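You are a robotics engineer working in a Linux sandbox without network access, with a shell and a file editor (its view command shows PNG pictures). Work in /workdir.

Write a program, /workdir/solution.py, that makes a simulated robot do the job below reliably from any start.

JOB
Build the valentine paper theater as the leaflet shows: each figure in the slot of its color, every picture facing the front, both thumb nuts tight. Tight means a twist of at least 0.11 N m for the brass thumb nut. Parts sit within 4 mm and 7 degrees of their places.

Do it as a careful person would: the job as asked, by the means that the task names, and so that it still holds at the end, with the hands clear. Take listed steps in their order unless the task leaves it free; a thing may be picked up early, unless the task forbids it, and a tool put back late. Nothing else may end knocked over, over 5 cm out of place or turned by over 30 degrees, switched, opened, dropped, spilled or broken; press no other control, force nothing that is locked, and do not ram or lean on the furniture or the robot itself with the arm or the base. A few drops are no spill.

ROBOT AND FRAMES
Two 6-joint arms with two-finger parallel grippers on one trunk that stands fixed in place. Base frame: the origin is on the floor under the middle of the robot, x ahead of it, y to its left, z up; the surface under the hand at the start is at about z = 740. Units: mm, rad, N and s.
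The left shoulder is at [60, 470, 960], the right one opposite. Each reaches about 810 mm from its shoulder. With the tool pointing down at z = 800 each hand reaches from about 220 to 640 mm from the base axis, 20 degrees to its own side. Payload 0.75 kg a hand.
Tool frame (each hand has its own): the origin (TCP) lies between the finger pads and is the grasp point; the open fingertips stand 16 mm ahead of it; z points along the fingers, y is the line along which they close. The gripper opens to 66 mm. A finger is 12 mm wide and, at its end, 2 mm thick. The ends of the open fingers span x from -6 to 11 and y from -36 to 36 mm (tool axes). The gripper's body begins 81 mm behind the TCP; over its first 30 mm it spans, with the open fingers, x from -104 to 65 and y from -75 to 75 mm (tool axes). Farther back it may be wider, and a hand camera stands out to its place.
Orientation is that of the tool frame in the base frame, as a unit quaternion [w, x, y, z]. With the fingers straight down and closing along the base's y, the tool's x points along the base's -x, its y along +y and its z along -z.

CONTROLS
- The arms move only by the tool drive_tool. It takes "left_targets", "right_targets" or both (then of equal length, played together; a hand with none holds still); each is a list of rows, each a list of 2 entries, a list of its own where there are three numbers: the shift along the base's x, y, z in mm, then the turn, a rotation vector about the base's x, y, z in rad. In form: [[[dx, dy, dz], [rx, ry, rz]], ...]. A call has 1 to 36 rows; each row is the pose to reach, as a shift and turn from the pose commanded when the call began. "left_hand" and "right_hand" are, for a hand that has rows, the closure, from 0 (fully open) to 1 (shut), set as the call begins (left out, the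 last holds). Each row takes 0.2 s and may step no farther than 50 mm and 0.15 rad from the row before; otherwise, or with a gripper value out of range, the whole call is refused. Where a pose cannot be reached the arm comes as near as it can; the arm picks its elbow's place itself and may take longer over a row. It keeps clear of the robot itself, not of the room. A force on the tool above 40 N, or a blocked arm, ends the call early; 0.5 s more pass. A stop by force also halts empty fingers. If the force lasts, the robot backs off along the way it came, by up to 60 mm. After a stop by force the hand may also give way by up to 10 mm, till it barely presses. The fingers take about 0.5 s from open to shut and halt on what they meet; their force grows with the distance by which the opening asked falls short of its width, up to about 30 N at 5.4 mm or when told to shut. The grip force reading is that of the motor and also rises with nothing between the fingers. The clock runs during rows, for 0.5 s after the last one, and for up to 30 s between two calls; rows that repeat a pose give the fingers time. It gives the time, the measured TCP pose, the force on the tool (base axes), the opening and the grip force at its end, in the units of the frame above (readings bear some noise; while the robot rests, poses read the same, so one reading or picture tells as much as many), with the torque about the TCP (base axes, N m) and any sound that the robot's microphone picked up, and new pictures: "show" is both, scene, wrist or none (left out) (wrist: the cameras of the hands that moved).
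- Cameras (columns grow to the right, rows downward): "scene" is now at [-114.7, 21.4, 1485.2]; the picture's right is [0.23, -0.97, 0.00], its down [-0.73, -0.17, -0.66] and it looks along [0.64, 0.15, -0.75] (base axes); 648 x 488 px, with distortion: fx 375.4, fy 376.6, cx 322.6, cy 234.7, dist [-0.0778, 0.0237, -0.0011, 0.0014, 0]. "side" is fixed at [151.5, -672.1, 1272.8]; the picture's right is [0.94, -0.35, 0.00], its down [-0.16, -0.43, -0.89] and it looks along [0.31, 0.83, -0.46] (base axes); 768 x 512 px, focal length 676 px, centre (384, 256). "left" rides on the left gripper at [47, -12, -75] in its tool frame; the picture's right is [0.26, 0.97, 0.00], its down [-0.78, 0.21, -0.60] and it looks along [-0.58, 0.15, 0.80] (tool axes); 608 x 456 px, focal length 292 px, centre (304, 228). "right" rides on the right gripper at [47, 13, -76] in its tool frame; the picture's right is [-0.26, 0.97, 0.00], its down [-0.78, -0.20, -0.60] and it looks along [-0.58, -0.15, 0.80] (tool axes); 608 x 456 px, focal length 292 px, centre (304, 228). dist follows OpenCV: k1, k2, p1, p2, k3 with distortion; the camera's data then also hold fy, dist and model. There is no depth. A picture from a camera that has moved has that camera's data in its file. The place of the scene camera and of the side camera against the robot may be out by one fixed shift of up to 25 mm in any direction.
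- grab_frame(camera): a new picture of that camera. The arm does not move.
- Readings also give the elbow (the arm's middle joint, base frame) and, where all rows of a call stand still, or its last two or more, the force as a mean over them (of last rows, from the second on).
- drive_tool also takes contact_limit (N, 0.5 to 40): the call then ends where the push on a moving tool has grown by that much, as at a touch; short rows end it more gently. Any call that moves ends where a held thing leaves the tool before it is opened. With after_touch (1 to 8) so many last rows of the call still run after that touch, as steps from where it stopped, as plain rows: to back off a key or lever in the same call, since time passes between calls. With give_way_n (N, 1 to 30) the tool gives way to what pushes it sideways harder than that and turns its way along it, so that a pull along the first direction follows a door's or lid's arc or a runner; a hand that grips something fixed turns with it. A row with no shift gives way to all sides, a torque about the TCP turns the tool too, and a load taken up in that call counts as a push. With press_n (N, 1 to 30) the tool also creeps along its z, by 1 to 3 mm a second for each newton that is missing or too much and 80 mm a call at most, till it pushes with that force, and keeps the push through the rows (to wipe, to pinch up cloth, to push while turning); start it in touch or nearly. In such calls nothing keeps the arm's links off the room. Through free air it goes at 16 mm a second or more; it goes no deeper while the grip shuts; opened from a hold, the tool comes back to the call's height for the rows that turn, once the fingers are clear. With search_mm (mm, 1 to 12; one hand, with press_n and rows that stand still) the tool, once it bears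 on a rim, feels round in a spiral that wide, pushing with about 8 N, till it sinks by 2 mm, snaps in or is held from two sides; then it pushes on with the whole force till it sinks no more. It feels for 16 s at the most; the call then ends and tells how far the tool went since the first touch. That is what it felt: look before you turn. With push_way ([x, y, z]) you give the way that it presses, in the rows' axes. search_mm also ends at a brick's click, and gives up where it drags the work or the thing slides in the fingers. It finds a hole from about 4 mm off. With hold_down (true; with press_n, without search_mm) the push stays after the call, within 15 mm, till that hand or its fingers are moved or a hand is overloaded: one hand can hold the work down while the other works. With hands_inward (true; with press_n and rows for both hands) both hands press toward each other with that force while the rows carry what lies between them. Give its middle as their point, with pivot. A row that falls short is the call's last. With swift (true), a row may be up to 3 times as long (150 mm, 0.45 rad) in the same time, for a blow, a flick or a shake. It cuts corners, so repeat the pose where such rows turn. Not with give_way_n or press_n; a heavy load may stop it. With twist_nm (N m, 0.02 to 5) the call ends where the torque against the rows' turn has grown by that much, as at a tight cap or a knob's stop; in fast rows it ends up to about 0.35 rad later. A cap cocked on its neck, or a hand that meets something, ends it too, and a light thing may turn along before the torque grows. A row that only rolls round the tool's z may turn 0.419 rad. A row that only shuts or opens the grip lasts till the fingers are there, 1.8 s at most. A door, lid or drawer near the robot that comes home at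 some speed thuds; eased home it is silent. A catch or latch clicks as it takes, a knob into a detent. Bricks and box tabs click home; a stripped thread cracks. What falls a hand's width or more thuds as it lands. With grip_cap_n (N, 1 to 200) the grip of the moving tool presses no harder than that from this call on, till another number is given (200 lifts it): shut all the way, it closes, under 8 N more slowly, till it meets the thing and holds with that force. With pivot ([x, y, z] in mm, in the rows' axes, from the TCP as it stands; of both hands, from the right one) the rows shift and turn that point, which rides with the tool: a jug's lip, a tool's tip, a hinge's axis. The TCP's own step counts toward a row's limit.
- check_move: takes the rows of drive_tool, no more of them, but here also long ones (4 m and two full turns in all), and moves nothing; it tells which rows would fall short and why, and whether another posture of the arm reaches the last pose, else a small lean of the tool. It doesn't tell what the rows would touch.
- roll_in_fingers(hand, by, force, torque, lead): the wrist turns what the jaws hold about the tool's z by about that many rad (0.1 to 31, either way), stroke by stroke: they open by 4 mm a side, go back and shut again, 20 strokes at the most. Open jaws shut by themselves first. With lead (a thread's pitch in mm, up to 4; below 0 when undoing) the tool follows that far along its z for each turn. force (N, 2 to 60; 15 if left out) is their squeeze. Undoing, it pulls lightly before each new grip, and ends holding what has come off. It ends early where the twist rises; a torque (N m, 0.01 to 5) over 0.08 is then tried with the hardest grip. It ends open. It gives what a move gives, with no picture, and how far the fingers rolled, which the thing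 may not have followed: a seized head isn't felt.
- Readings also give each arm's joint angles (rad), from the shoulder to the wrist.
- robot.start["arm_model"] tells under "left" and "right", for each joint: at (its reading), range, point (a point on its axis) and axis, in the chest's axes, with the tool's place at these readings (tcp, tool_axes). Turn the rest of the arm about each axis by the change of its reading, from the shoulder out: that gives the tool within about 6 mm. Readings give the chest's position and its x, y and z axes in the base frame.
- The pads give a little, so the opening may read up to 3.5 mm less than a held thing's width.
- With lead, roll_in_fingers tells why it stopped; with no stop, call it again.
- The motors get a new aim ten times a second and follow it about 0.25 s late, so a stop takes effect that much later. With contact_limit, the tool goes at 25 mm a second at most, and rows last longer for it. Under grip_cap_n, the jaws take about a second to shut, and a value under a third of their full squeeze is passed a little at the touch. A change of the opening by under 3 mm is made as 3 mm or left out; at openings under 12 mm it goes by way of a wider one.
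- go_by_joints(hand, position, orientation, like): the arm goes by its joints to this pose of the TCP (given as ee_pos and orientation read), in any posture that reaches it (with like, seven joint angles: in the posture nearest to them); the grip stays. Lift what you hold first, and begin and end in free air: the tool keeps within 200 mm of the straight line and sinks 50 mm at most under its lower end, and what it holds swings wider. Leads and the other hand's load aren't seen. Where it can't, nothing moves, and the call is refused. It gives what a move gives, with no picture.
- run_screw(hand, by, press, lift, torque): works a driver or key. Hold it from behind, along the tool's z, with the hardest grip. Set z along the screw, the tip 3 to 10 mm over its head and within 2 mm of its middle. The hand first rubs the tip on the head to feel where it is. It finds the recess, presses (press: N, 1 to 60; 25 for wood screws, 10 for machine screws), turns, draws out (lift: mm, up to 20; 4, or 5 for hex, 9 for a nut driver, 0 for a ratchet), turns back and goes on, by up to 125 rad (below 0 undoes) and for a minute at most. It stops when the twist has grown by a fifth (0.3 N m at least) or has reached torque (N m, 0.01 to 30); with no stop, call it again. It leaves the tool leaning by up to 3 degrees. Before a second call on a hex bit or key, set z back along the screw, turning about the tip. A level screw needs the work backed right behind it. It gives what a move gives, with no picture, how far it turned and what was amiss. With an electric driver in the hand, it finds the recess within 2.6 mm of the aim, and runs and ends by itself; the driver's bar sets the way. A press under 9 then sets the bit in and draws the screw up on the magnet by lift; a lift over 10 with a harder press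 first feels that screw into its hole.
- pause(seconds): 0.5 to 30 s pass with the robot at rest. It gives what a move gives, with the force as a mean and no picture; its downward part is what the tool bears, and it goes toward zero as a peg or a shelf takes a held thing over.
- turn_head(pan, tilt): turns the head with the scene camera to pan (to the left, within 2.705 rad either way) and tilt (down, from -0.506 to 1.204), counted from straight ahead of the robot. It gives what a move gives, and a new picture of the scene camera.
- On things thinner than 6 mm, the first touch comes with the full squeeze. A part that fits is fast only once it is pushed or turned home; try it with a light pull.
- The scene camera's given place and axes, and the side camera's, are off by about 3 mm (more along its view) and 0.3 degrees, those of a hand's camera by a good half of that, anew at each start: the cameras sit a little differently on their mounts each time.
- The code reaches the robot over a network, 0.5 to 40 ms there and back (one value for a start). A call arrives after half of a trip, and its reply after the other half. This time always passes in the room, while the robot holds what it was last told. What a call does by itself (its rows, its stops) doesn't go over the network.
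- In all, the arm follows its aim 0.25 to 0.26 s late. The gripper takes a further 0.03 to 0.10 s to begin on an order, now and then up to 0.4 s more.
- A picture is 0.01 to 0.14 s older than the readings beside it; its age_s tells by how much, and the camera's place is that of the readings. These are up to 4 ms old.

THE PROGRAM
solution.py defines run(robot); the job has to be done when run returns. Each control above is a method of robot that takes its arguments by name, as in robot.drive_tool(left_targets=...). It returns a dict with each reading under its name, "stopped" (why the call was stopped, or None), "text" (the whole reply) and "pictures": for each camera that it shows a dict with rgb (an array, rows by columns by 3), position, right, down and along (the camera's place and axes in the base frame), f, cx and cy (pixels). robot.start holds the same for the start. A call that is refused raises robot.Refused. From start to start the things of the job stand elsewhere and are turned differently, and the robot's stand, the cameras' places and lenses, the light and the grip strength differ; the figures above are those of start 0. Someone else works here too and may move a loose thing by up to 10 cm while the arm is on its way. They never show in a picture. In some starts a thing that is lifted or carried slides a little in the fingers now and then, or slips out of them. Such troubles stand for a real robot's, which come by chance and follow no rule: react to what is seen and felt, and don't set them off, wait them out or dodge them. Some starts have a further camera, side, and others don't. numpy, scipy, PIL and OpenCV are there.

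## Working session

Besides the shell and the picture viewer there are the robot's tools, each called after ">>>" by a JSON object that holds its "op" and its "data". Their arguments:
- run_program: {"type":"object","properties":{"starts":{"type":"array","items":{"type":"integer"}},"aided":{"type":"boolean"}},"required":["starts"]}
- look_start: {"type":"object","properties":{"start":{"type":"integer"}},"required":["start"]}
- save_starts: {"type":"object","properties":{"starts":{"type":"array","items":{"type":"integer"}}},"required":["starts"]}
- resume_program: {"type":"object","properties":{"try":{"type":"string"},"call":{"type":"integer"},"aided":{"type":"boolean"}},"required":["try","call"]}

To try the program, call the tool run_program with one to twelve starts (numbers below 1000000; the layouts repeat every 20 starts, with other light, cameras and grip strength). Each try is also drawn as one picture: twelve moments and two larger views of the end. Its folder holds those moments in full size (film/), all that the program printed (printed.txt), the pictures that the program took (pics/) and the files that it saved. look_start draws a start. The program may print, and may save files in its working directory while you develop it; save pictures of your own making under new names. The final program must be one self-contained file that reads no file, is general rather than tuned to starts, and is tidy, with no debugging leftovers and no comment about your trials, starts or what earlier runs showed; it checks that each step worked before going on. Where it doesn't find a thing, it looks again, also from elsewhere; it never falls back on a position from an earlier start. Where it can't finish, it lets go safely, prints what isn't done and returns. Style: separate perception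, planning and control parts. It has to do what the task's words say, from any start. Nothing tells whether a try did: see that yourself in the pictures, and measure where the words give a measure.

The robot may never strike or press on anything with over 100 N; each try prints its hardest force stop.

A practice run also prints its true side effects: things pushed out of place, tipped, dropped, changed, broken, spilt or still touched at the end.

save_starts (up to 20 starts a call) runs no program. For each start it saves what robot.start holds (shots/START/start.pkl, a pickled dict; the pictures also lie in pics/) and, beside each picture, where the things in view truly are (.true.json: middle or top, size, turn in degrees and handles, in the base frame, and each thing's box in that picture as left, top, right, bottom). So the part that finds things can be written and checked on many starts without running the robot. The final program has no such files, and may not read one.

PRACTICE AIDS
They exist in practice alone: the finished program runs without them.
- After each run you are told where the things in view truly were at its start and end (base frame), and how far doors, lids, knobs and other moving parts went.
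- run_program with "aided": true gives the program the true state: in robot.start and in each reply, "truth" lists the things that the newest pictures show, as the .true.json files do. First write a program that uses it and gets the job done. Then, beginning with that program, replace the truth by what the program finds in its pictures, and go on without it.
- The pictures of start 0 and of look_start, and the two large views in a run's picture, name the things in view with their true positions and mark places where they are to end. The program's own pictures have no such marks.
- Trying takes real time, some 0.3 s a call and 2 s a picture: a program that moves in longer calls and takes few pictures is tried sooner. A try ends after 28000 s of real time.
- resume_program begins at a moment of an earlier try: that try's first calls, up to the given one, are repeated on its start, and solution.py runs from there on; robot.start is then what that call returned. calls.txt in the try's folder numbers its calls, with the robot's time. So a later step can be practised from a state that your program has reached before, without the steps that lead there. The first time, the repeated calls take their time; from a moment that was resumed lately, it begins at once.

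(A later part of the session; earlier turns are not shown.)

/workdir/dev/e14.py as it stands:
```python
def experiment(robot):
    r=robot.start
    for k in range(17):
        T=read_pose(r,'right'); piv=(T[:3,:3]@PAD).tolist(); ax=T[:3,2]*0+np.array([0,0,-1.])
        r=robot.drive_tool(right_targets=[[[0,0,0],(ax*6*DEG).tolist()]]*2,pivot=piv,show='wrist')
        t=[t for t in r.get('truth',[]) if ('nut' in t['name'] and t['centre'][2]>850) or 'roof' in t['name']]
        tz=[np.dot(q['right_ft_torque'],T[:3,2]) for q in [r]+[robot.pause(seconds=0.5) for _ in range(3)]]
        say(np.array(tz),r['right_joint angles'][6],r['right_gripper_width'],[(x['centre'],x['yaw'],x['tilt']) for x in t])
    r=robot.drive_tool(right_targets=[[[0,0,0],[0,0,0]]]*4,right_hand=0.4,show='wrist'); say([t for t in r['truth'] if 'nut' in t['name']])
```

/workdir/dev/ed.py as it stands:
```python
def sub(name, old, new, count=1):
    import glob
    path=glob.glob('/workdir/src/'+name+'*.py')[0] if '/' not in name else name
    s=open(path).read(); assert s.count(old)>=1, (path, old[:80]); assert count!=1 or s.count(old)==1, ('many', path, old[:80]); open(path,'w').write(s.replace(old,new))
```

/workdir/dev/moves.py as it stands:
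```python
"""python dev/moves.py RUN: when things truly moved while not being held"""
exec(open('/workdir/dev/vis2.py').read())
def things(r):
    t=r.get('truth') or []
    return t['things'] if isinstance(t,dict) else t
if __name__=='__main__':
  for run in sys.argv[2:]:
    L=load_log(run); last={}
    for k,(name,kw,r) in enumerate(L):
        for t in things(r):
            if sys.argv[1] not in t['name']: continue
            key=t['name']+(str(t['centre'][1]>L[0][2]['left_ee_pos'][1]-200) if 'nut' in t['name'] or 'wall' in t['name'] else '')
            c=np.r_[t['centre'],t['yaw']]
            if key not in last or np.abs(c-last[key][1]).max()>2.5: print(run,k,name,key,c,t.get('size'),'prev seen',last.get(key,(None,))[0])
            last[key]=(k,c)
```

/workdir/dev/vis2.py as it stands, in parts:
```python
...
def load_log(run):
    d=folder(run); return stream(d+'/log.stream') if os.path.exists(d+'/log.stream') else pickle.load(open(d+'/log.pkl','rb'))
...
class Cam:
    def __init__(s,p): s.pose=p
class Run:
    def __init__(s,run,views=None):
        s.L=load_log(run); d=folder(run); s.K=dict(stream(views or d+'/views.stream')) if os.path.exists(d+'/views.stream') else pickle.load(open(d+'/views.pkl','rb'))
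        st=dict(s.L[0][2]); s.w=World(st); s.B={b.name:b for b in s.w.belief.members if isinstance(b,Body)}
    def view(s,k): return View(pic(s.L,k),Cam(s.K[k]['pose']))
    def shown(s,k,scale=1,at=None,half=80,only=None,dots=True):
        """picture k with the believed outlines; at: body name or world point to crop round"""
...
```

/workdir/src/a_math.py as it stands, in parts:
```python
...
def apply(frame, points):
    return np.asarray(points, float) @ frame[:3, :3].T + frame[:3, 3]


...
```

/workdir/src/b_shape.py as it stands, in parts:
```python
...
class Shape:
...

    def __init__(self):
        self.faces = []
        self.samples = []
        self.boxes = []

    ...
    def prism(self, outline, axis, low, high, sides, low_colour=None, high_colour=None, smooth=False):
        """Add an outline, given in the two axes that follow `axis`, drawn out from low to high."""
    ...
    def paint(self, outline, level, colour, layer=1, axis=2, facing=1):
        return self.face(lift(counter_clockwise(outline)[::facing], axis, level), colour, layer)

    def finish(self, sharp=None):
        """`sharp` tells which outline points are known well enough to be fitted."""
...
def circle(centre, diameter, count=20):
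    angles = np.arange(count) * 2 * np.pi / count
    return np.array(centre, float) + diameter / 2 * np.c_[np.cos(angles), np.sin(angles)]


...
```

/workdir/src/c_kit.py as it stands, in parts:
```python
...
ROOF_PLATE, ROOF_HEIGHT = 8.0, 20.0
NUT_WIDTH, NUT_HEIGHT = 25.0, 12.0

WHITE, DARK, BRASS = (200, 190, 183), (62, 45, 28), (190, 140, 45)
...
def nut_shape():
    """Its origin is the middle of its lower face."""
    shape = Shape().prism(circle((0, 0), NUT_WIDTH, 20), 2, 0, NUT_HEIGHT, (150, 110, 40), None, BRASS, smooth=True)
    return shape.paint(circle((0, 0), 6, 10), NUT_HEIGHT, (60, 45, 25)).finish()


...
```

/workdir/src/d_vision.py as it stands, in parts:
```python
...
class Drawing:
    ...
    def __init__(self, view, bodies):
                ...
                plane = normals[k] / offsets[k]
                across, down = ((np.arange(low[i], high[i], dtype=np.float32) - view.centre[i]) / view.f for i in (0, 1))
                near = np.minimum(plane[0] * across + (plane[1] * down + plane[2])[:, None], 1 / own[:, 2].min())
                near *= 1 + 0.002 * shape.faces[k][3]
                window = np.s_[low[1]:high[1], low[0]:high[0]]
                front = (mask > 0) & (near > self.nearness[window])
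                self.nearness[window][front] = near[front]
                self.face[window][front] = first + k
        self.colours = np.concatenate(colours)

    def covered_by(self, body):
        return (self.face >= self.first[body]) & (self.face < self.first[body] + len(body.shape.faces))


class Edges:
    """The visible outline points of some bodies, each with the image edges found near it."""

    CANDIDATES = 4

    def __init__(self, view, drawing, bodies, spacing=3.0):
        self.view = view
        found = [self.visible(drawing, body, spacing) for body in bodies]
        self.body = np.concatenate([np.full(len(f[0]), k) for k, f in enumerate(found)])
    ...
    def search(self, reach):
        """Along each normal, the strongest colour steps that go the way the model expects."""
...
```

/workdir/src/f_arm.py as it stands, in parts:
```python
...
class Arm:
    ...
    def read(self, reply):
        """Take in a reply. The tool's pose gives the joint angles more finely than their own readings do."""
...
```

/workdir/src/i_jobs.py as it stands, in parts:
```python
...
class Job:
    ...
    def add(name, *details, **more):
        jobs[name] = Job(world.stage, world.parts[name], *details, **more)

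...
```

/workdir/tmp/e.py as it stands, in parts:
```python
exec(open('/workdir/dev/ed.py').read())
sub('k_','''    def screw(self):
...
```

```bash
cd /workdir && export OMP_NUM_THREADS=1 OPENBLAS_NUM_THREADS=1 && python3 - <<'E'
exec(open('/workdir/dev/moves.py').read().split("if __name__")[0])
L=load_log('025_start112'); last=None
for k,(name,kw,r) in enumerate(L):
    N=[t for t in things(r) if 'nut' in t['name']]
    cur=sorted([tuple(np.round(t['centre'])) for t in N],key=lambda c:c[1])
    if cur and (last is None or cur[0][1]<0 and np.abs(np.subtract(cur[0],last)).max()>2.5): print(k,name,cur[0],[ (t.get('tilt'),t['size']) for t in N if tuple(np.round(t['centre']))==cur[0]][:1],r['right_ee_pos'],r['right_gripper_width']); last=cur[0]
    if 'thud' in r.get('text',''): print(k,'THUD',name,{a:b for a,b in kw.items() if 'targets' not in a})
E
```

```text
0 start (np.float64(330.0), np.float64(-162.0), np.float64(754.0)) [(0, [25.0, 25.0, 12.0])] [311.0, -167.2, 1043.9] 66.0
544 drive_tool (np.float64(360.0), np.float64(-210.0), np.float64(754.0)) [(0, [25.0, 25.0, 12.0])] [330.8, -158.6, 809.6] 42.0
557 drive_tool (np.float64(359.0), np.float64(-210.0), np.float64(778.0)) [(0, [25.0, 25.0, 12.0])] [361.6, -207.9, 792.3] 22.4
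558 drive_tool (np.float64(357.0), np.float64(-208.0), np.float64(938.0)) [(0, [25.0, 25.0, 12.0])] [359.4, -206.9, 952.3] 22.4
559 drive_tool (np.float64(457.0), np.float64(-93.0), np.float64(939.0)) [(0, [25.0, 25.0, 12.0])] [458.2, -91.0, 953.5] 22.4
560 drive_tool (np.float64(457.0), np.float64(-93.0), np.float64(919.0)) [(0, [25.0, 25.0, 12.0])] [458.2, -90.9, 933.9] 22.4
564 drive_tool (np.float64(456.0), np.float64(-95.0), np.float64(914.0)) [(4, [25.0, 25.0, 12.0])] [458.0, -91.6, 928.8] 22.4
570 drive_tool (np.float64(455.0), np.float64(-94.0), np.float64(909.0)) [(4, [25.0, 25.0, 12.0])] [457.0, -91.0, 923.3] 22.4
585 drive_tool (np.float64(457.0), np.float64(-94.0), np.float64(912.0)) [(4, [25.0, 25.0, 12.0])] [458.7, -91.2, 926.9] 22.4
586 drive_tool (np.float64(456.0), np.float64(-96.0), np.float64(907.0)) [(4, [25.0, 25.0, 12.0])] [457.5, -93.2, 921.9] 22.4
592 drive_tool (np.float64(461.0), np.float64(-93.0), np.float64(907.0)) [(4, [25.0, 25.0, 12.0])] [460.4, -96.7, 922.2] 22.4
593 drive_tool (np.float64(433.0), np.float64(-65.0), np.float64(897.0)) [(2, [25.0, 25.0, 12.0])] [458.3, -91.2, 912.5] 38.4
713 drive_tool (np.float64(386.0), np.float64(-61.0), np.float64(761.0)) [(109, [25.0, 25.0, 12.0])] [247.8, -337.9, 1051.2] 63.7
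713 THUD drive_tool {'left_hand': 1.0}Traceback (most recent call last):
  File "<stdin>", line 6, in <module>
KeyError: 'right_ee_pos'
```

```bash
cd /workdir && export OMP_NUM_THREADS=1 OPENBLAS_NUM_THREADS=1 && grep -n -A200 "JOB left nut" runs/025_start105/out.txt | head -40 | cut -d- -f2- | cut -c1-190; rm -f tmp/a.png; python3 - <<'E'
exec(open('/workdir/dev/vis2.py').read())
R=Run('025_start112')
top=[R.shown(k,4,'right nut',50,['right nut'],dots=d) for k,d in ((554,False),(563,False),(563,True),(565,False))]
cv2.imwrite('tmp/a.png',cv2.cvtColor(np.hstack(top),cv2.COLOR_RGB2BGR))
E
```

```text
248:459 JOB left nut left 2.2 tilt 16.0 sweep 36.0 drop 0 skew 0
463   approach left nut [62.    0.48] 0.57
465   approach left nut [65.   0.6] 0.61
467   closed 23.8 [-1.4 -0.6 -0.1 -0.  -0.2 -0.5] [-1.2  0.3  1.8]
471   lookout [-257.72  -28.19   19.62]
474   measure [ 1.5  1.6 20.9  0.2  0.1  0.4] grip [ 0.6 -0.  -0.2  0.1  0.3 -0. ] F [ 0.3 -0.4  1.2] [14.    0.63] [58.    0.56] 0.69 0.68
476    WIDE left nut 0.24 0.42 [ 1.  -0.7  1.  -3.4 -4.6 -0. ]
477   measure [ 0.6  0.8 15.5  0.1  0.   0.2] grip [ 0.5 -0.  -0.1  0.1  0.4 -0. ] F [10.3 -7.4 -1.1] [11.    0.62] [57.    0.57] 0.67 0.65
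478     peck [-0. -0.] [-0.23  0.1  -3.3 ] [-1.2  1.   2.7]
479      lower 4.0 [ 0.27 -1.08  6.73] [ 0.7 -0.5  6.3]
480      lower 1.5 [ 0.78 -2.21  6.94] [ 2.8 -1.8 10.8]
482   measure [ 0.1 -2.   6.6  0.5  0.2  0.1] grip [ 0.3 -0.  -0.1  0.   1.3 -0. ] F [ 2.8 -1.8 10.8] [13.    0.37] [55.    0.63] 0.66 0.56
484     stroke 0.1 height 5.9 [0.1] off [3.  1.2 4.8] 23.8 [-7.6  5.6  2.6]
486     nut 5.92 [64.    0.71] 0.77 stage [ -1.7 -13.4 764.   -0.   -0.   -0.2]
487      back [0.16 0.32 0.18] [ 0.36 -0.57  1.04] [ 0.86 -2.51  2.6  -0.44 -5.98  3.04] [-1. -1.  1.  1. -1. -1.]
488     stroke 0.3 height 5.7 [0.11] off [0.2 0.2 0.6] 22.2 [-9.6  7.1  0.5]
489      back [-0.22 -0.31 -0.21] [-1.42  0.13 -0.14] [ 1.43 -6.7  12.42 -2.08 -5.75  2.93] [-1. -1.  1.  1. -1. -1.]
490     stroke 0.5 height 5.5 [0.01] off [0.1 1.2 0.4] 23.8 [-8.8  6.3 -0.2]
491      back [-0.21 -0.32 -0.2 ] [-0.91 -0.07  0.17] [ 1.15 -6.59 11.58 -2.41 -7.37  6.84] [-1. -1.  1.  1. -1. -1.]
492     stroke 0.7 height 5.3 [0.12] off [0.  0.5 0.9] 22.2 [-8.   6.3 -0.1]
493      back [-0.21 -0.32 -0.2 ] [-0.81 -0.09  0.47] [ 0.37  0.61 -3.94  0.56  7.23 -1.07] [-1. -1.  1.  1. -1. -1.]
494     stroke 0.9 height 5.1 [0.12] off [0.5 0.1 0.3] 23.8 [-9.2  6.3 -1.1]
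496     nut 5.18 [65.   0.7] 0.74 stage [ -1.3 -12.4 764.   -0.   -0.    0.1]
497      back [0.17 0.27 0.09] [-0.03  0.96  0.05] [ 0.25 -0.18  0.42 -2.49  2.88  6.13] [-1. -1.  1.  1. -1. -1.]
498     stroke 1.1 height 4.9 [0.07] off [0.8 0.1 1. ] 22.2 [-9.1  6.4 -0.1]
499      back [-0.22 -0.33 -0.23] [-0.41 -0.45  0.36] [-0.72 -2.9   3.33  3.29 -2.88  2.45] [-1. -1.  1.  1. -1. -1.]
500     stroke 1.3 height 4.7 [0.12] off [0.4 0.5 0.8] 23.8 [-8.3  6.3  0.7]
501      back [-0.21 -0.32 -0.19] [-0.21 -0.14 -0.04] [ -1.51  -6.36  11.58   3.47 -10.93  -1.05] [-1. -1.  1.  1. -1. -1.]
502     stroke 1.5 height 4.5 [0.06] off [0.5 0.7 0.6] 22.5 [-2.4  0.5 -0.2]
503      back [-0.21 -0.32 -0.19] [-0.21 -0.44  0.25] [-0.76 -4.35  6.87  2.48 -7.13 -4.89] [-1. -1.  1.  1. -1. -1.]
504     stroke 1.7 height 4.3 [0.04] off [0.5 0.4 0.6] 23.8 [-9.2  6.1  0.5]
506     nut 4.14 [64.   0.7] 0.75 stage [ -2.  -12.9 764.   -0.   -0.   -0.1]
507      back [0.19 0.19 0.04] [-0.29  0.29  0.2 ] [ 1.2  -6.26 11.85 -2.93 -9.13  1.34] [-1. -1.  1.  1. -1. -1.]
508     stroke 1.9 height 4.1 [0.03] off [0.9 0.6 0.3] 23.2 [-5.6  3.7  0.6]
509      back [-0.21 -0.33 -0.22] [-0.3  -0.72 -1.09] [ 0.85  0.23  2.74 -1.08 -3.94 -3.26] [-1. -1.  1.  1. -1. -1.]
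510     stroke 2.1 height 3.9 [0.05] off [0.9 0.8 0.2] 22.2 [-9.2  5.5  1.1]
511      back [-0.21 -0.31 -0.17] [-0.5  -1.02  0.22] [ 1.1  -3.79  6.35 -0.16 -7.32  1.22] [-1. -1.  1.  1. -1. -1.]
512     stroke 2.3 height 3.7 [0.09] off [0.2 1.1 0.8] 23.8 [-6.5  5.1  0. ]
514      back [ 1.37 -0.39 -0.15] [ 0.51 -0.62 -0.35] [ 0.52 -3.66  7.33  2.13 -4.73 -4.11] [-1.  1. -1.  1.  1. -1.]
515     stroke 2.5 height 3.5 [0.06] off [0.  0.7 0.1] 22.5 [-8.8  6.7  0.6]
```

View /workdir/tmp/a.png

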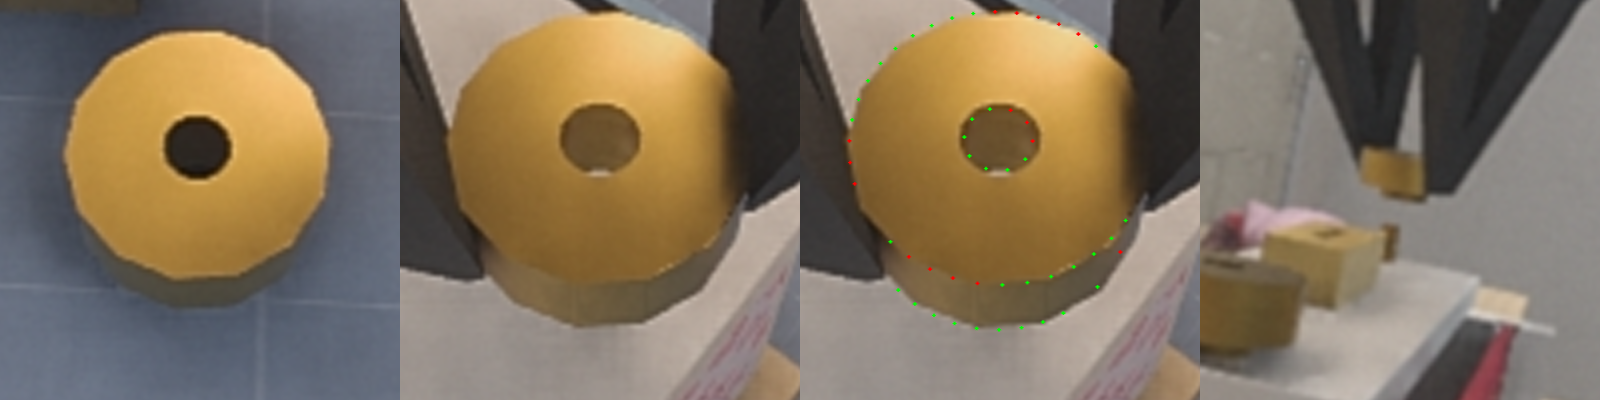

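```bash
cd /workdir && export OMP_NUM_THREADS=1 OPENBLAS_NUM_THREADS=1 && grep -E -A6 "left \[.*|inspect" runs/025_start105/out.txt | grep -B8 -A14 -m1 "does not sit" | cut -c1-170;  grep -E "TROUBLE|inspect|  nut |left \[" runs/025_start107/out.txt | tail -22 | cut -c1-170; grep -h -A1 "JOB.*nut" runs/025_start1*/out.txt >/dev/null; grep -E "JOB|lookout" runs/025_start1*/out.txt | grep -A1 "JOB.*nut" | grep lookout | cut -c10-80
```

```text
459 glance [66.    0.73] [14.    0.82] [14.    0.67]
459 JOB left nut left 2.2 tilt 16.0 sweep 36.0 drop 0 skew 0
463   approach left nut [62.    0.48] 0.57
465   approach left nut [65.   0.6] 0.61
467   closed 23.8 [-1.4 -0.6 -0.1 -0.  -0.2 -0.5] [-1.2  0.3  1.8]
471   lookout [-257.72  -28.19   19.62]
--
592   left [-0.1 -0.2  0.3  0.   0.   0. ] [0. 0.] [64.    0.27] stage [ -2.4 -13.4 764.   -0.   -0.   -1. ]
592 TROUBLE the left nut does not sit at its place
594    stage 0.58 [ -2.4 -13.3 764.   -0.   -0.   -1. ]
594    candidate right nut 0.96 1.31 [-129.5 -135.4  748.     0.     0.     0. ]
594    candidate right nut 0.34 0.34 [-108.  228.  748.    0.    0.    0.]
594    candidate right nut 0.33 0.33 [-34. 188. 748.   0.   0.   0.]
600 inspect [-0.1 -0.1  0.7  0.   0.   0. ] [30.    0.25] [26.    0.46]
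601 glance [65.    0.71] [15.    0.48]
601 JOB left nut left 2.13 tilt 16.0 sweep 36.0 drop 0 skew 0
603     nut 0.66 [65.    0.26] 0.71 stage [ -2.6 -13.5 764.   -0.    0.   -0.9]
603 TROUBLE the left nut is not on its stud
605    stage 0.58 [ -2.6 -13.5 764.   -0.    0.   -0.9]
605    candidate right nut 0.96 1.31 [-129.3 -135.3  748.     0.     0.     0. ]
--
611 inspect [-1.2 -0.5  0.3 -0.4  0.2 -0. ] [27.   0.7] [51.    0.55]
612 glance [66.   0.7] [14.    0.49]
603     nut 4.56 [63.    0.25] 0.66 stage [ -2.5  -1.2 764.   -0.    0.   -1. ]
603 TROUBLE the right nut is not on its stud
613 inspect [0.1 0.2 4.8 0.  0.  0. ] [52.    0.51] [34.    0.25]
616     nut 4.77 [61.    0.58] 0.68 stage [ -2.6  -1.1 764.   -0.    0.   -1. ]
622     nut 4.17 [63.    0.28] 0.66 stage [ -2.2  -1.3 764.   -0.    0.   -0.8]
629     nut 3.39 [63.    0.25] 0.64 stage [ -2.   -1.1 764.   -0.    0.   -0.9]
629 TROUBLE the right nut is not on its stud
639 inspect [ 0.1 -0.2  3.6  0.   0.   0. ] [51.    0.53] [33.    0.34]
642     nut 3.6 [65.    0.59] 0.71 stage [ -2.4  -1.  764.   -0.    0.   -0.9]
647     nut 3.17 [63.    0.25] 0.65 stage [ -2.4  -1.1 764.   -0.    0.   -0.9]
647 TROUBLE the right nut is not on its stud
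657 inspect [2.3 0.3 3.4 0.3 0.9 0. ] [51.    0.59] [31.   0.5]
660     nut 3.44 [62.    0.62] 0.71 stage [ -2.5  -1.  764.   -0.    0.   -1. ]
668     nut 2.64 [62.    0.28] 0.67 stage [ -2.3  -1.2 764.   -0.    0.   -0.8]
674     nut 1.73 [64.   0.3] 0.7 stage [ -2.1  -1.3 764.   -0.    0.   -0.9]
681     nut 0.91 [63.    0.29] 0.66 stage [ -2.2  -1.  764.   -0.    0.   -1. ]
691     nut 0.22 [63.   0.3] 0.69 stage [ -2.2  -1.2 764.   -0.    0.   -1. ]
706     nut -0.03 [62.    0.59] 0.69 stage [ -2.8  -1.7 764.   -0.    0.   -1.7]
711     nut -0.11 [64.    0.31] 0.58 stage [ -3.2  -2.  764.   -0.    0.   -2.3]
716   left [ 0.   0.3 -0.4  0.   0.   0. ] [0. 0.] [64.    0.41] stage [ -3.   -2.  764.   -0.    0.   -2.3]
752   left [-0.3  0.4  0.1  0.   0.3 -0.3] [57.    0.81] [170.     0.78] stage [ -2.5  -1.6 764.    0.   -0.   -2.1]
780   left [ 0.3 -0.5 -0.   0.2  0.1 -0. ] [162.     0.64] [106.     0.83] stage [ -2.6  -1.4 764.    0.   -0.   -2.3]
start100/out.txt:447   lookout [-257.73  -27.45   20.59]
start100/out.txt:595   lookout [-257.88   27.27   18.76]
start101/out.txt:477   lookout [-257.83  -27.65   18.95]
start101/out.txt:590   lookout [-216.8   -33.78   16.03]
start102/out.txt:413   lookout [-216.75   33.85   16.58]
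start102/out.txt:522   lookout [-216.77  -33.76   16.47]
start103/out.txt:399   lookout [-188.32  -20.81   14.23]
start103/out.txt:502   lookout [-257.87   27.3    18.98]
start105/out.txt:471   lookout [-257.72  -28.19   19.62]
start105/out.txt:649   lookout [-257.84   26.99   19.73]
start106/out.txt:775   lookout [-257.78  -27.61   19.67]
start107/out.txt:436   lookout [-256.16   40.28   19.  ]
start107/out.txt:582   lookout [-307.52   31.49   23.26]
start109/out.txt:404   lookout [-188.33  -20.65   14.27]
start109/out.txt:513   lookout [-257.88   27.36   18.69]
start112/out.txt:421   lookout [-257.85  -27.56   18.75]
start112/out.txt:560   lookout [-47.78 305.5   22.04]
start114/out.txt:444   lookout [-257.83  -27.24   19.58]
start114/out.txt:591   lookout [-216.73  -34.14   16.27]
start117/out.txt:692   lookout [-241.83  -93.52   19.24]
start118/out.txt:425   lookout [-216.83   33.29   16.58]
start118/out.txt:543   lookout [-187.24  -29.27   13.55]
```

```bash
cd /workdir && export OMP_NUM_THREADS=1 OPENBLAS_NUM_THREADS=1 && rm -f tmp/a.png; python3 - <<'E'
exec(open('/workdir/dev/vis2.py').read())
def crop(R,k,name,half,scale,dots):
    while k not in R.K: k+=1
    return R.shown(k,scale,apply(R.K[k]['bodies'][name],(0,0,6)),half,[name],dots=dots)
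A=Run('025_start118'); B=Run('025_start103'); C=Run('025_start107'); D=Run('025_start105'); E=Run('025_start112')
r1=[crop(A,544,'right nut',33,6,True),crop(B,400,'left nut',33,6,False),crop(E,573,'left nut',33,6,True),crop(B,403,'left nut',33,6,True)]
r2=[crop(C,603,'right nut',66,3,True),crop(C,629,'right nut',66,3,True),crop(C,616,'right nut',66,3,True),crop(D,592,'left nut',66,3,True)]
cv2.imwrite('tmp/a.png',cv2.cvtColor(np.vstack([np.hstack(r1),np.hstack(r2)]),cv2.COLOR_RGB2BGR))
E
```

```text
(no output)
```

View /workdir/tmp/a.png

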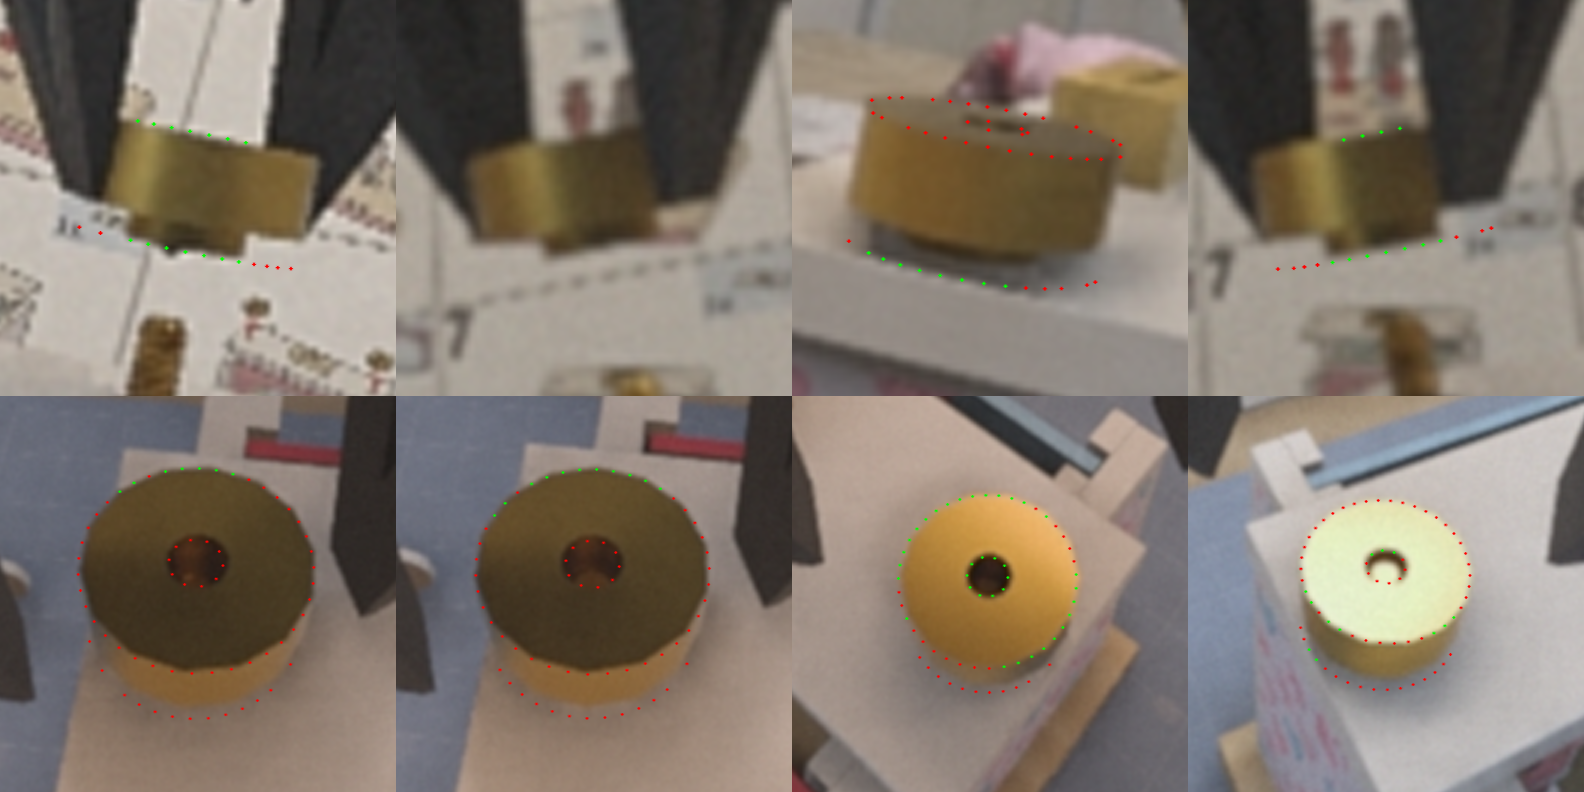

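```bash
cd /workdir && grep -A400 -m1 "JOB bush" runs/025_start114/out.txt | head -34 | cut -c1-190; echo; grep -B12 -A3 "STOP" runs/025_start114/out.txt | cut -c1-170; echo; grep -h -B6 -A1 "gripped" runs/025_start101/out.txt | tail -32 | grep -E "handle|gripped|PULL|stage at" | cut -c1-150
```

```text
723 JOB bush right 1.59 tilt 50.0 sweep 0.0 drop 0 skew 0
726   approach bush [204.     0.85] 0.79
728   approach bush [202.     0.84] 0.77
733   closed 56.6 [ 2.1  0.3  1.   0.1 -0.6  0.2] [-1.7 -1.8  3.5]
737   lookout [-190.03  232.95   75.65]
740   measure [-0.3  2.  23.2  0.3 -0.1 -0.1] grip [-2.4  0.1 -1.6 -0.2  0.3 -0.1] F [-1.7 -4.5  2.1] [0. 0.] [202.     0.73] 0.68 0.67
743   measure [ 0.5  1.4 16.6  0.3  0.4  0.1] grip [-2.4  0.1 -1.7 -0.3  0.9 -0.3] F [-1.9 -3.5  3. ] [0. 0.] [191.     0.73] 0.7 0.6
744     peck [-0. -0.] [1.73 1.87 0.53] [0.1 0.2 3.7]
745      lower 4.0 [ 2.02  2.22 10.59] [ 0.1 -1.5  4.9]
747   measure [ 1.9  2.4 10.5  0.7 -0.2  0.3] grip [-2.5  0.1 -1.6 -0.4  1.2 -0.4] F [ 0.1 -1.5  4.9] [0. 0.] [188.     0.77] 0.67 0.54
748     peck [-0. -0.] [-1.05 -0.47 -0.76] [-3.  -4.3  4.6]
749     peck [0.15 0.15] [-1.71  0.04 -3.29] [-3.5 -4.8  2.6]
750      lower 3.21 [-1.01  0.47  4.93] [-2.3 -2.8  2.7]
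751      lower -1.7 [-0.68  0.27  2.88] [-5.9 -8.   7. ]
753   measure [-1.4  0.3  3.   0.1  0.1  0.1] grip [-2.6  0.1 -1.6 -0.5  1.5 -0.5] F [-5.9 -8.   7. ] [0. 0.] [175.     0.79] 0.7 0.5
753     NOT HOME
754     peck [ 0.3 -0. ] [ 0.84 -0.65  0.53] [-3.9 -6.   4.9]
755      lower 4.0 [ 2.07  0.36 10.34] [-3.5 -4.5  7.2]
756     peck [ 0.3 -0. ] [ 0.22 -0.48  0.44] [-1.7 -3.8  4.7]
758   measure [ 0.6  0.2 10.5  0.5  0.   0.4] grip [-2.7  0.1 -1.6 -0.6  1.9 -0.5] F [-1.7 -3.8  4.7] [0. 0.] [178.     0.79] 0.68 0.52
759     peck [-0.   -0.15] [ 0.84 -0.28  0.43] [-3.8 -5.1  6. ]
760     peck [-0.15  0.6 ] [-1.96 -0.09 -2.76] [-2.2 -6.5  3.4]
761      lower 3.74 [-1.73  0.18  5.67] [-1.3 -3.5  2.5]
762      lower -0.59 [-1.57  0.9   3.14] [-3.3 -4.8  5. ]
763      lower -3.09 [-1.38  0.86  2.97] [-5.3 -8.   7.3]
765   measure [-1.6  0.9  3.   0.1 -0.3  0.2] grip [-2.7  0.1 -1.6 -0.6  2.  -0.6] F [-5.3 -8.   7.3] [0. 0.] [176.    0.8] 0.67 0.49
765     NOT HOME
766     peck [-0.15  0.6 ] [-2.22 -0.18 -3.65] [-2.5 -5.1  3.2]
767      lower 2.85 [-2.11 -0.3   3.26] [-6.5 -7.2  4.8]
768      lower -1.7 [-1.79  0.56  2.87] [-8.7 -9.9  9.9]
770   measure [-1.7  0.8  3.   0.  -0.   0.2] grip [-2.8  0.  -1.6 -0.7  2.4 -0.6] F [-8.7 -9.9  9.9] [0. 0.] [173.    0.8] 0.69 0.49
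770     NOT HOME
771     peck [-0.   0.6] [-1.12  1.13 -1.32] [-6.6 -9.5  6.9]
772      lower 4.0 [-1.01  1.2   8.4 ] [-6.  -4.4  6.6]

1052     NOT HOME
1053     peck [0.45 1.65] [-0.    1.29  0.05] [-3.  -4.6  5.9]
1054     peck [ 1.2  -1.35] [ 1.32 -0.37  0.08] [-2.4 -3.   4.7]
1056   measure [ 2.7  0.8 10.3  0.2 -1.5 -0.3] grip [-6.7  0.1 -0.2 -0.7 16.7 -1.1] F [-2.4 -3.   4.7] [13.    0.67] [193.     0.75] 0.62 0.56
1057     peck [ 1.2  -1.35] [ 0.6  -2.05  0.4 ] [-3.6 -5.6  6.5]
1058      lower 4.0 [ 1.1  -1.65 10.28] [-3.2 -5.2  7.6]
1059     peck [-1.65 -0.9 ] [-2.32 -2.48  0.35] [-3.  -5.8  5.6]
1061   measure [-2.9 -2.2 10.3  0.6  0.7 -0.1] grip [-6.8  0.1 -0.  -0.6 17.7 -1. ] F [-3.  -5.8  5.6] [24.    0.64] [202.    0.8] 0.61 0.65
1062     peck [-1.5 -0.9] [-1.54 -1.63  0.13] [-2.3 -5.2  6.3]
1062 TROUBLE the bush does not go in
1062 GAVE UP bush
1064 TEXT ['stops so far: 1, the hardest at 40 N', 'stopped in row 3 (right hand): the force on the tool passed its limit at 40 N (the readings are from after the stop); 
1064 STOP right stopped in row 3 (right hand): the force on the tool passed its limit at 40 N (the readings are from after the stop); the commanded pose is now the measur
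left_ee_pos: [460.3, 93.5, 974.1]
left_orientation: [-0.014, 0.775, 0.63, 0.049]
left_force: [0.0, 0.1, 0.0]

784   stage at [ 35.2  -8.8 764.    0.    0.   -1.4]
789   at handle [ 0.7 -0.4  0.9 -0.1  0.1 -0.6] [-4.7  5.4  2.8]
790   gripped 16.8
794   stage at [ 35.4  -7.6 764.    0.   -0.   -1.7]
806   at handle [ 0.5 -0.6 -0.2 -0.   0.1 -0.3] [-3.3  4.1  3.6]
807   gripped 16.8
811   stage at [ 35.6  -6.3 764.    0.    0.   -2.1]
821   at handle [ 0.8 -0.1 -0.1  0.2 -0.1  0. ] [-3.   4.1  3.7]
822   gripped 16.8
826   stage at [ 35.8  -5.1 764.    0.    0.   -2.5]
837   at handle [ 1.4 -0.1 -1.1  0.   0.2 -0.2] [-4.3  5.3  3.5]
838   gripped 10.9
851   stage at [ 35.9  -4.6 764.    0.   -0.   -2.1]
858   at handle [ 1.1 -0.7 -0.2 -0.2  0.  -0.4] [-4.2  4.9  3.2]
859   gripped 16.8
863   stage at [ 36.3  -4.  764.    0.    0.   -2.5]
874   at handle [-1.1 -0.6 -0.   0.3  0.2 -0.4] [-2.8  5.   3.1]
875   gripped 16.8
879   stage at [ 36.6  -2.8 764.    0.   -0.   -2.8]
```

```bash
cd /workdir && for s in 100 101 102 103 105 106 107 109 112 114 117 118; do echo "$s: $(grep gripped runs/025_start$s/out.txt | awk '{printf "%s:%s ", $1,$3}')"; done; python3 - <<'E'
import re,glob
for f in sorted(glob.glob('/workdir/runs/025_start*/out.txt')):
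    job=None; out=[]; pecks={}; 
    for l in open(f):
        if ' JOB ' in l: job=re.search(r'JOB (.*?) (left|right) \d',l).group(1)
        if ' peck ' in l: pecks[job]=pecks.get(job,0)+1
        m=re.search(r'grip \[(.*?)\]',l)
        if m and ' measure ' in l:
            g=[float(x) for x in m.group(1).split()]
            if max(map(abs,g[:3]))>3 or max(map(abs,g[3:]))>3.5: out.append((job,l.split()[0],g))
    seen=set(); out=[o for o in out if not (o[0] in seen or seen.add(o[0]))]
    print(f[-11:-8],list(pecks.values()),out)
E
```

```text
100: 47:11.4 825:11.1 
101: 59:11.3 771:10.9 790:16.8 807:16.8 822:16.8 838:10.9 859:16.8 875:16.8 
102: 226:11.2 704:11.2 
103: 27:11.2 685:11.0 
105: 44:11.2 
106: 52:11.1 107:11.1 128:11.1 143:11.1 197:11.1 215:11.1 245:11.1 301:11.1 397:11.1 524:11.1 599:11.1 657:11.1 
107: 81:11.2 792:11.0 814:11.0 
109: 32:11.3 700:16.6 718:11.0 
112: 65:11.4 713:16.9 729:11.2 749:16.8 766:16.9 781:11.2 800:11.2 820:11.2 
114: 35:11.2 
117: 44:11.2 63:11.2 122:11.2 198:11.6 254:11.6 366:11.2 454:11.2 525:11.2 579:11.2 
118: 267:11.2 722:16.9 737:16.7 755:16.7 771:16.9 789:11.2 
100 [2, 1, 1, 1, 1, 2, 2, 1, 1, 1, 1, 8, 1, 9, 1] [('right wall', '245', [-0.9, -0.1, -3.1, -0.2, -0.4, 0.2]), ('left nut', '453', [-1.5, 0.2, 3.1, 0.0, -4.1, -0.0])]
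101 [1, 4, 3, 3, 1, 2, 2, 1, 1, 1, 1, 3, 3, 2, 1] [('left nut', '493', [1.2, -0.1, -1.4, -0.1, 4.2, 0.1])]
102 [1, 1, 1, 2, 3, 1, 1, 1, 1, 1, 1, 1, 3, 3, 1] [('right nut', '530', [-1.6, -0.1, 1.7, 0.2, -4.0, 0.0])]
103 [1, 1, 1, 1, 1, 1, 1, 1, 1, 1, 1, 1, 1, 1, 1] [('left nut', '402', [0.1, 0.2, 2.0, -0.1, -3.6, 0.0])]
105 [4, 6, 8, 2, 1, 1, 1, 1, 1, 1, 1, 1, 1] [('right nut', '660', [0.5, 0.1, -2.9, 0.1, 3.7, -0.0])]
106 [1, 1, 2, 4, 4, 1, 1, 1, 1, 2] []
107 [1, 2, 1, 2, 1, 1, 1, 1, 1, 1, 1, 1, 1, 4, 1] [('right nut', '585', [0.6, -0.2, 2.1, 0.2, -3.9, -0.0])]
109 [1, 1, 2, 1, 1, 1, 1, 1, 1, 1, 1, 1, 1, 3, 1] [('left nut', '407', [-0.6, 0.2, 2.4, -0.1, -4.3, -0.0])]
112 [1, 1, 1, 2, 1, 1, 2, 1, 1, 1, 1, 1, 7, 5, 1] [('right nut', '563', [-0.5, -0.2, 2.5, 0.2, -4.2, 0.0])]
114 [2, 1, 1, 2, 1, 2, 1, 2, 1, 1, 1, 4, 1, 90] [('left nut', '460', [0.1, -0.2, -1.7, -0.0, 4.3, 0.0]), ('bush', '776', [-3.1, 0.0, -1.6, -0.8, 3.8, -0.6])]
117 [2, 3, 1, 1, 1, 1, 4, 1, 1, 1] [('green flat', '493', [-1.4, -0.1, -0.6, -0.6, 5.9, 0.2]), ('pink flat', '553', [-3.3, 0.1, 4.5, 0.8, 1.1, -0.2]), ('left nut', '698', [1.8, 0.1, -0.9, 0.1, 3.7, -0.0])]
118 [5, 1, 1, 1, 1, 2, 1, 1, 1, 1, 1, 2, 1, 3, 1] [('left nut', '433', [-2.4, 0.2, 3.3, -0.1, -4.0, -0.0]), ('right nut', '548', [1.3, -0.2, 3.1, 0.1, -4.0, -0.0])]
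```

```bash
cd /workdir && ls runs/025_start106 runs/025_start106/film; rm -f tmp/a.png; python3 -c "
import cv2
a=cv2.imread('runs/025_start106/film.png'); print(a.shape); h=a.shape[0]; cv2.imwrite('tmp/a.png',a[int(h*0.55):])"
```

```text
runs/025_start106:
calls.txt
film
film.png
log.stream
out.txt
pics
printed.txt
solution.py
views.stream

runs/025_start106/film:
00_0s.png
01_224s.png
02_546s.png
03_701s.png
04_944s.png
05_1030s.png
06_1141s.png
07_1250s.png
08_1375s.png
09_1454s.png
10_1659s.png
11_1859s.png
(1000, 1280, 3)
```

View /workdir/tmp/a.png

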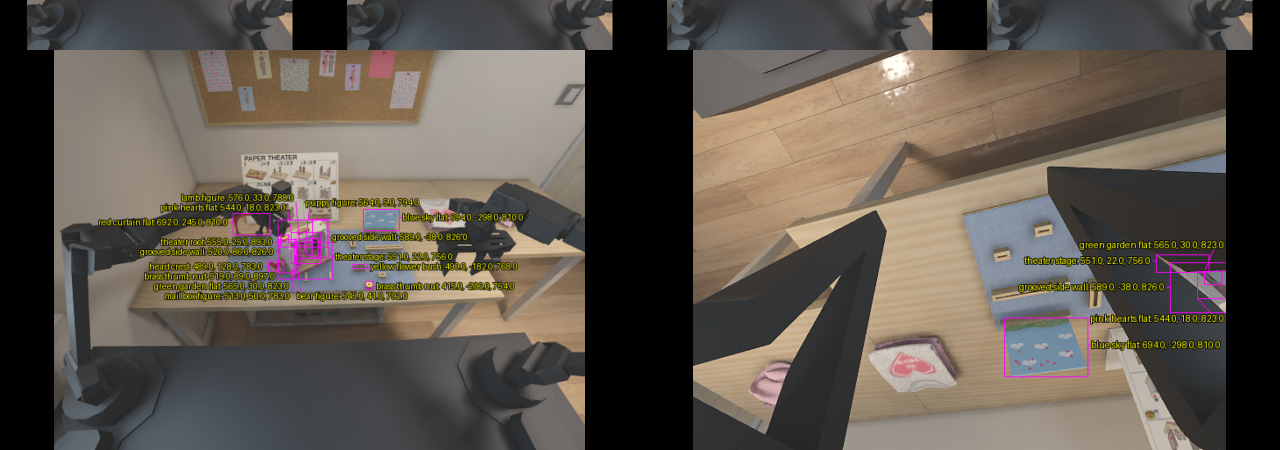

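```bash
cd /workdir && export OMP_NUM_THREADS=1 OPENBLAS_NUM_THREADS=1 && for r in 023_start106 025_start106 023_start118 024_start118; do echo "== $r"; grep -m12 -E "PARK|JOB|approach|closed|STOP|TROUBLE|put down" runs/$r/out.txt | head -7 | cut -c1-200; done; python3 - <<'E'
exec(open('/workdir/dev/moves.py').read().split("if __name__")[0])
L=load_log('025_start114')
for k in range(1062,1070):
    n,kw,r=L[k]; print(k,n,len(kw.get('right_targets',[])),np.round(kw.get('right_targets',[[[0]*3]*2])[-1],2).ravel(),r.get('right_ee_pos'),r.get('right_force'),r.get('right_gripper_width'),r.get('left_ee_pos'))
E
```

```text
== 023_start106
20   approach roof [493.     0.77] 0.75
22   approach roof [455.     0.75] 0.78
24   closed 42.9 [-0.9  1.5  0.3 -0.3 -0.1 -0.2] [-2.6 -3.1  2.9]
25 STOP right stopped in row 6 (right hand): the held thing left the tool; the commanded pose is now the measured one time: 45.4
26 TROUBLE the right arm stopped: stopped in row 6 (right hand): the held thing left the tool; the commanded pose is now the measured one
32   approach roof [489.     0.76] 0.75
34   approach roof [445.     0.77] 0.78
== 025_start106
19 PARK ROOF
21   approach roof [438.     0.88] 0.84
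23   approach roof [398.     0.86] 0.83
25   closed 42.9 [-0.2  0.3  0.4 -0.  -0.   0. ] [-6.4 10.5  1.7]
34   put down [-149.9   -1.5  747.9   -0.     0.1    0.2] (np.int64(452), np.float64(0.8862148814829276))
68 JOB mail box right 0.18 tilt 30.0 sweep 0.0 drop 0 skew 0
71   approach mail box [88.    0.74] 0.66
== 023_start118
20   approach roof [507.     0.72] 0.78
22   approach roof [496.    0.7] 0.78
24   closed 42.9 [-0.3 -0.3  0.   0.1 -0.3 -0.1] [-0.8  1.8  3.5]
25 STOP left stopped in row 7 (left hand): the held thing left the tool; the commanded pose is now the measured one time: 45.5
26 TROUBLE the left arm stopped: stopped in row 7 (left hand): the held thing left the tool; the commanded pose is now the measured one
32   approach roof [516.     0.72] 0.77
34   approach roof [501.    0.7] 0.77
== 024_start118
1062 drive_tool 10 [ 1.03  0.23 -0.11 -0.   -0.02  0.  ] [448.8, -47.7, 781.0] [-2.3, -5.2, 6.3] 56.6 [454.5, 97.2, 949.1]
1063 drive_tool 21 [ -5.43  -1.66 363.05   0.01   0.02   0.04] [425.7, -19.6, 1066.4] [-4.0, 2.0, -28.6] 56.7 [460.9, 94.7, 987.5]
1064 drive_tool 8 [  -8.16 -103.62   -0.2     0.02   -0.01   -0.02] [427.3, -23.0, 1051.3] [-2.5, -8.5, -3.2] 56.4 [460.3, 93.5, 974.1]
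1065 go_by_joints 0 [0 0 0 0 0 0] [427.1, -22.7, 1051.6] [-1.9, -2.0, -0.4] 56.4 [460.1, 93.6, 974.4]
1066 drive_tool 17 [-183.6  -312.58  -14.23    0.1     1.07   -0.03] [244.0, -333.6, 1051.6] [3.8, 3.6, 1.1] 56.4 [462.1, 94.9, 974.7]
1067 drive_tool 0 [0 0 0 0 0 0] [243.6, -334.1, 1051.2] [2.2, 2.6, 0.8] 56.4 [256.6, 346.8, 1083.4]
1068 grab_frame 0 [0 0 0 0 0 0] None None None None
1069 drive_tool 19 [ 193.54  197.78 -235.37   -0.05   -1.19   -0.11] [437.3, -144.4, 814.6] [-1.0, -1.5, 2.3] 56.4 [256.3, 347.3, 1082.8]
```

```bash
cd /workdir && export OMP_NUM_THREADS=1 OPENBLAS_NUM_THREADS=1 && cp -r src bak/src_025 && python3 - <<'E'
exec(open('dev/ed.py').read())
# A: nut model
sub('c_','''    shape = Shape().prism(circle((0, 0), NUT_WIDTH, 20), 2, 0, NUT_HEIGHT, (150, 110, 40), None, BRASS, smooth=True)
    return shape.paint(circle((0, 0), 6, 10), NUT_HEIGHT, (60, 45, 25)).finish()''','''    shape = Shape(shiny=True).prism(circle((0, 0), NUT_WIDTH, 20), 2, NUT_COLLAR, NUT_HEIGHT, (150, 110, 40), None, BRASS, smooth=True)
    shape.prism(circle((0, 0), 14, 12), 2, 0, NUT_COLLAR, (120, 88, 32), smooth=True)
    return shape.paint(circle((0, 0), 6.6, 12), NUT_HEIGHT, (60, 45, 25)).finish()''')
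sub('c_','NUT_WIDTH, NUT_HEIGHT = 25.0, 12.0','NUT_WIDTH, NUT_HEIGHT, NUT_COLLAR = 24.8, 12.0, 2.5')
sub('b_','''    def __init__(self):
        self.faces = []''','''    def __init__(self, shiny=False):
        self.shiny = shiny
        self.faces = []''')
sub('d_','''        self.colours = np.concatenate(colours)

    def covered_by(self, body):
        return (self.face >= self.first[body]) & (self.face < self.first[body] + len(body.shape.faces))
''','''        self.colours = np.concatenate(colours)
        for body in bodies:
            if body.shape.shiny:
                self.take_colours(view, body)

    def take_colours(self, view, body):
        """Brass looks anything from dark olive to nearly white, so its faces take what yellow the picture has there."""
        own = (self.face >= self.first[body]) & (self.face < self.first[body] + len(body.shape.faces)) & ~view.robot
        faces, rgb = self.face[own], view.rgb[own]
        for face in np.flatnonzero(np.bincount(faces) > 5):
            colour = np.median(rgb[faces == face], 0)
            if min(colour[:2]) > 1.15 * colour[2]:
                self.colours[face] = colour
''')
E
grep -n "covered_by" src/*.py dev/*.py; rm -f tmp/a.png; python3 - <<'E'
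exec(open('/workdir/dev/vis2.py').read())
def crop(R,k,name,half,scale,dots):
    while k not in R.K: k+=1
    return R.shown(k,scale,apply(R.K[k]['bodies'][name],(0,0,6)),half,[name],dots=dots)
A=Run('025_start118'); B=Run('025_start103'); C=Run('025_start107'); D=Run('025_start105'); E=Run('025_start112')
r1=[crop(A,544,'right nut',33,6,True),crop(E,554,'right nut',66,3,True),crop(E,573,'left nut',33,6,True),crop(E,595,'right nut',66,3,True)]
r2=[crop(C,603,'right nut',66,3,True),crop(D,474,'left nut',66,3,True),crop(C,616,'right nut',66,3,True),crop(D,592,'left nut',66,3,True)]
cv2.imwrite('tmp/a.png',cv2.cvtColor(np.vstack([np.hstack(r1),np.hstack(r2)]),cv2.COLOR_RGB2BGR))
E
```

```text
(no output)
```

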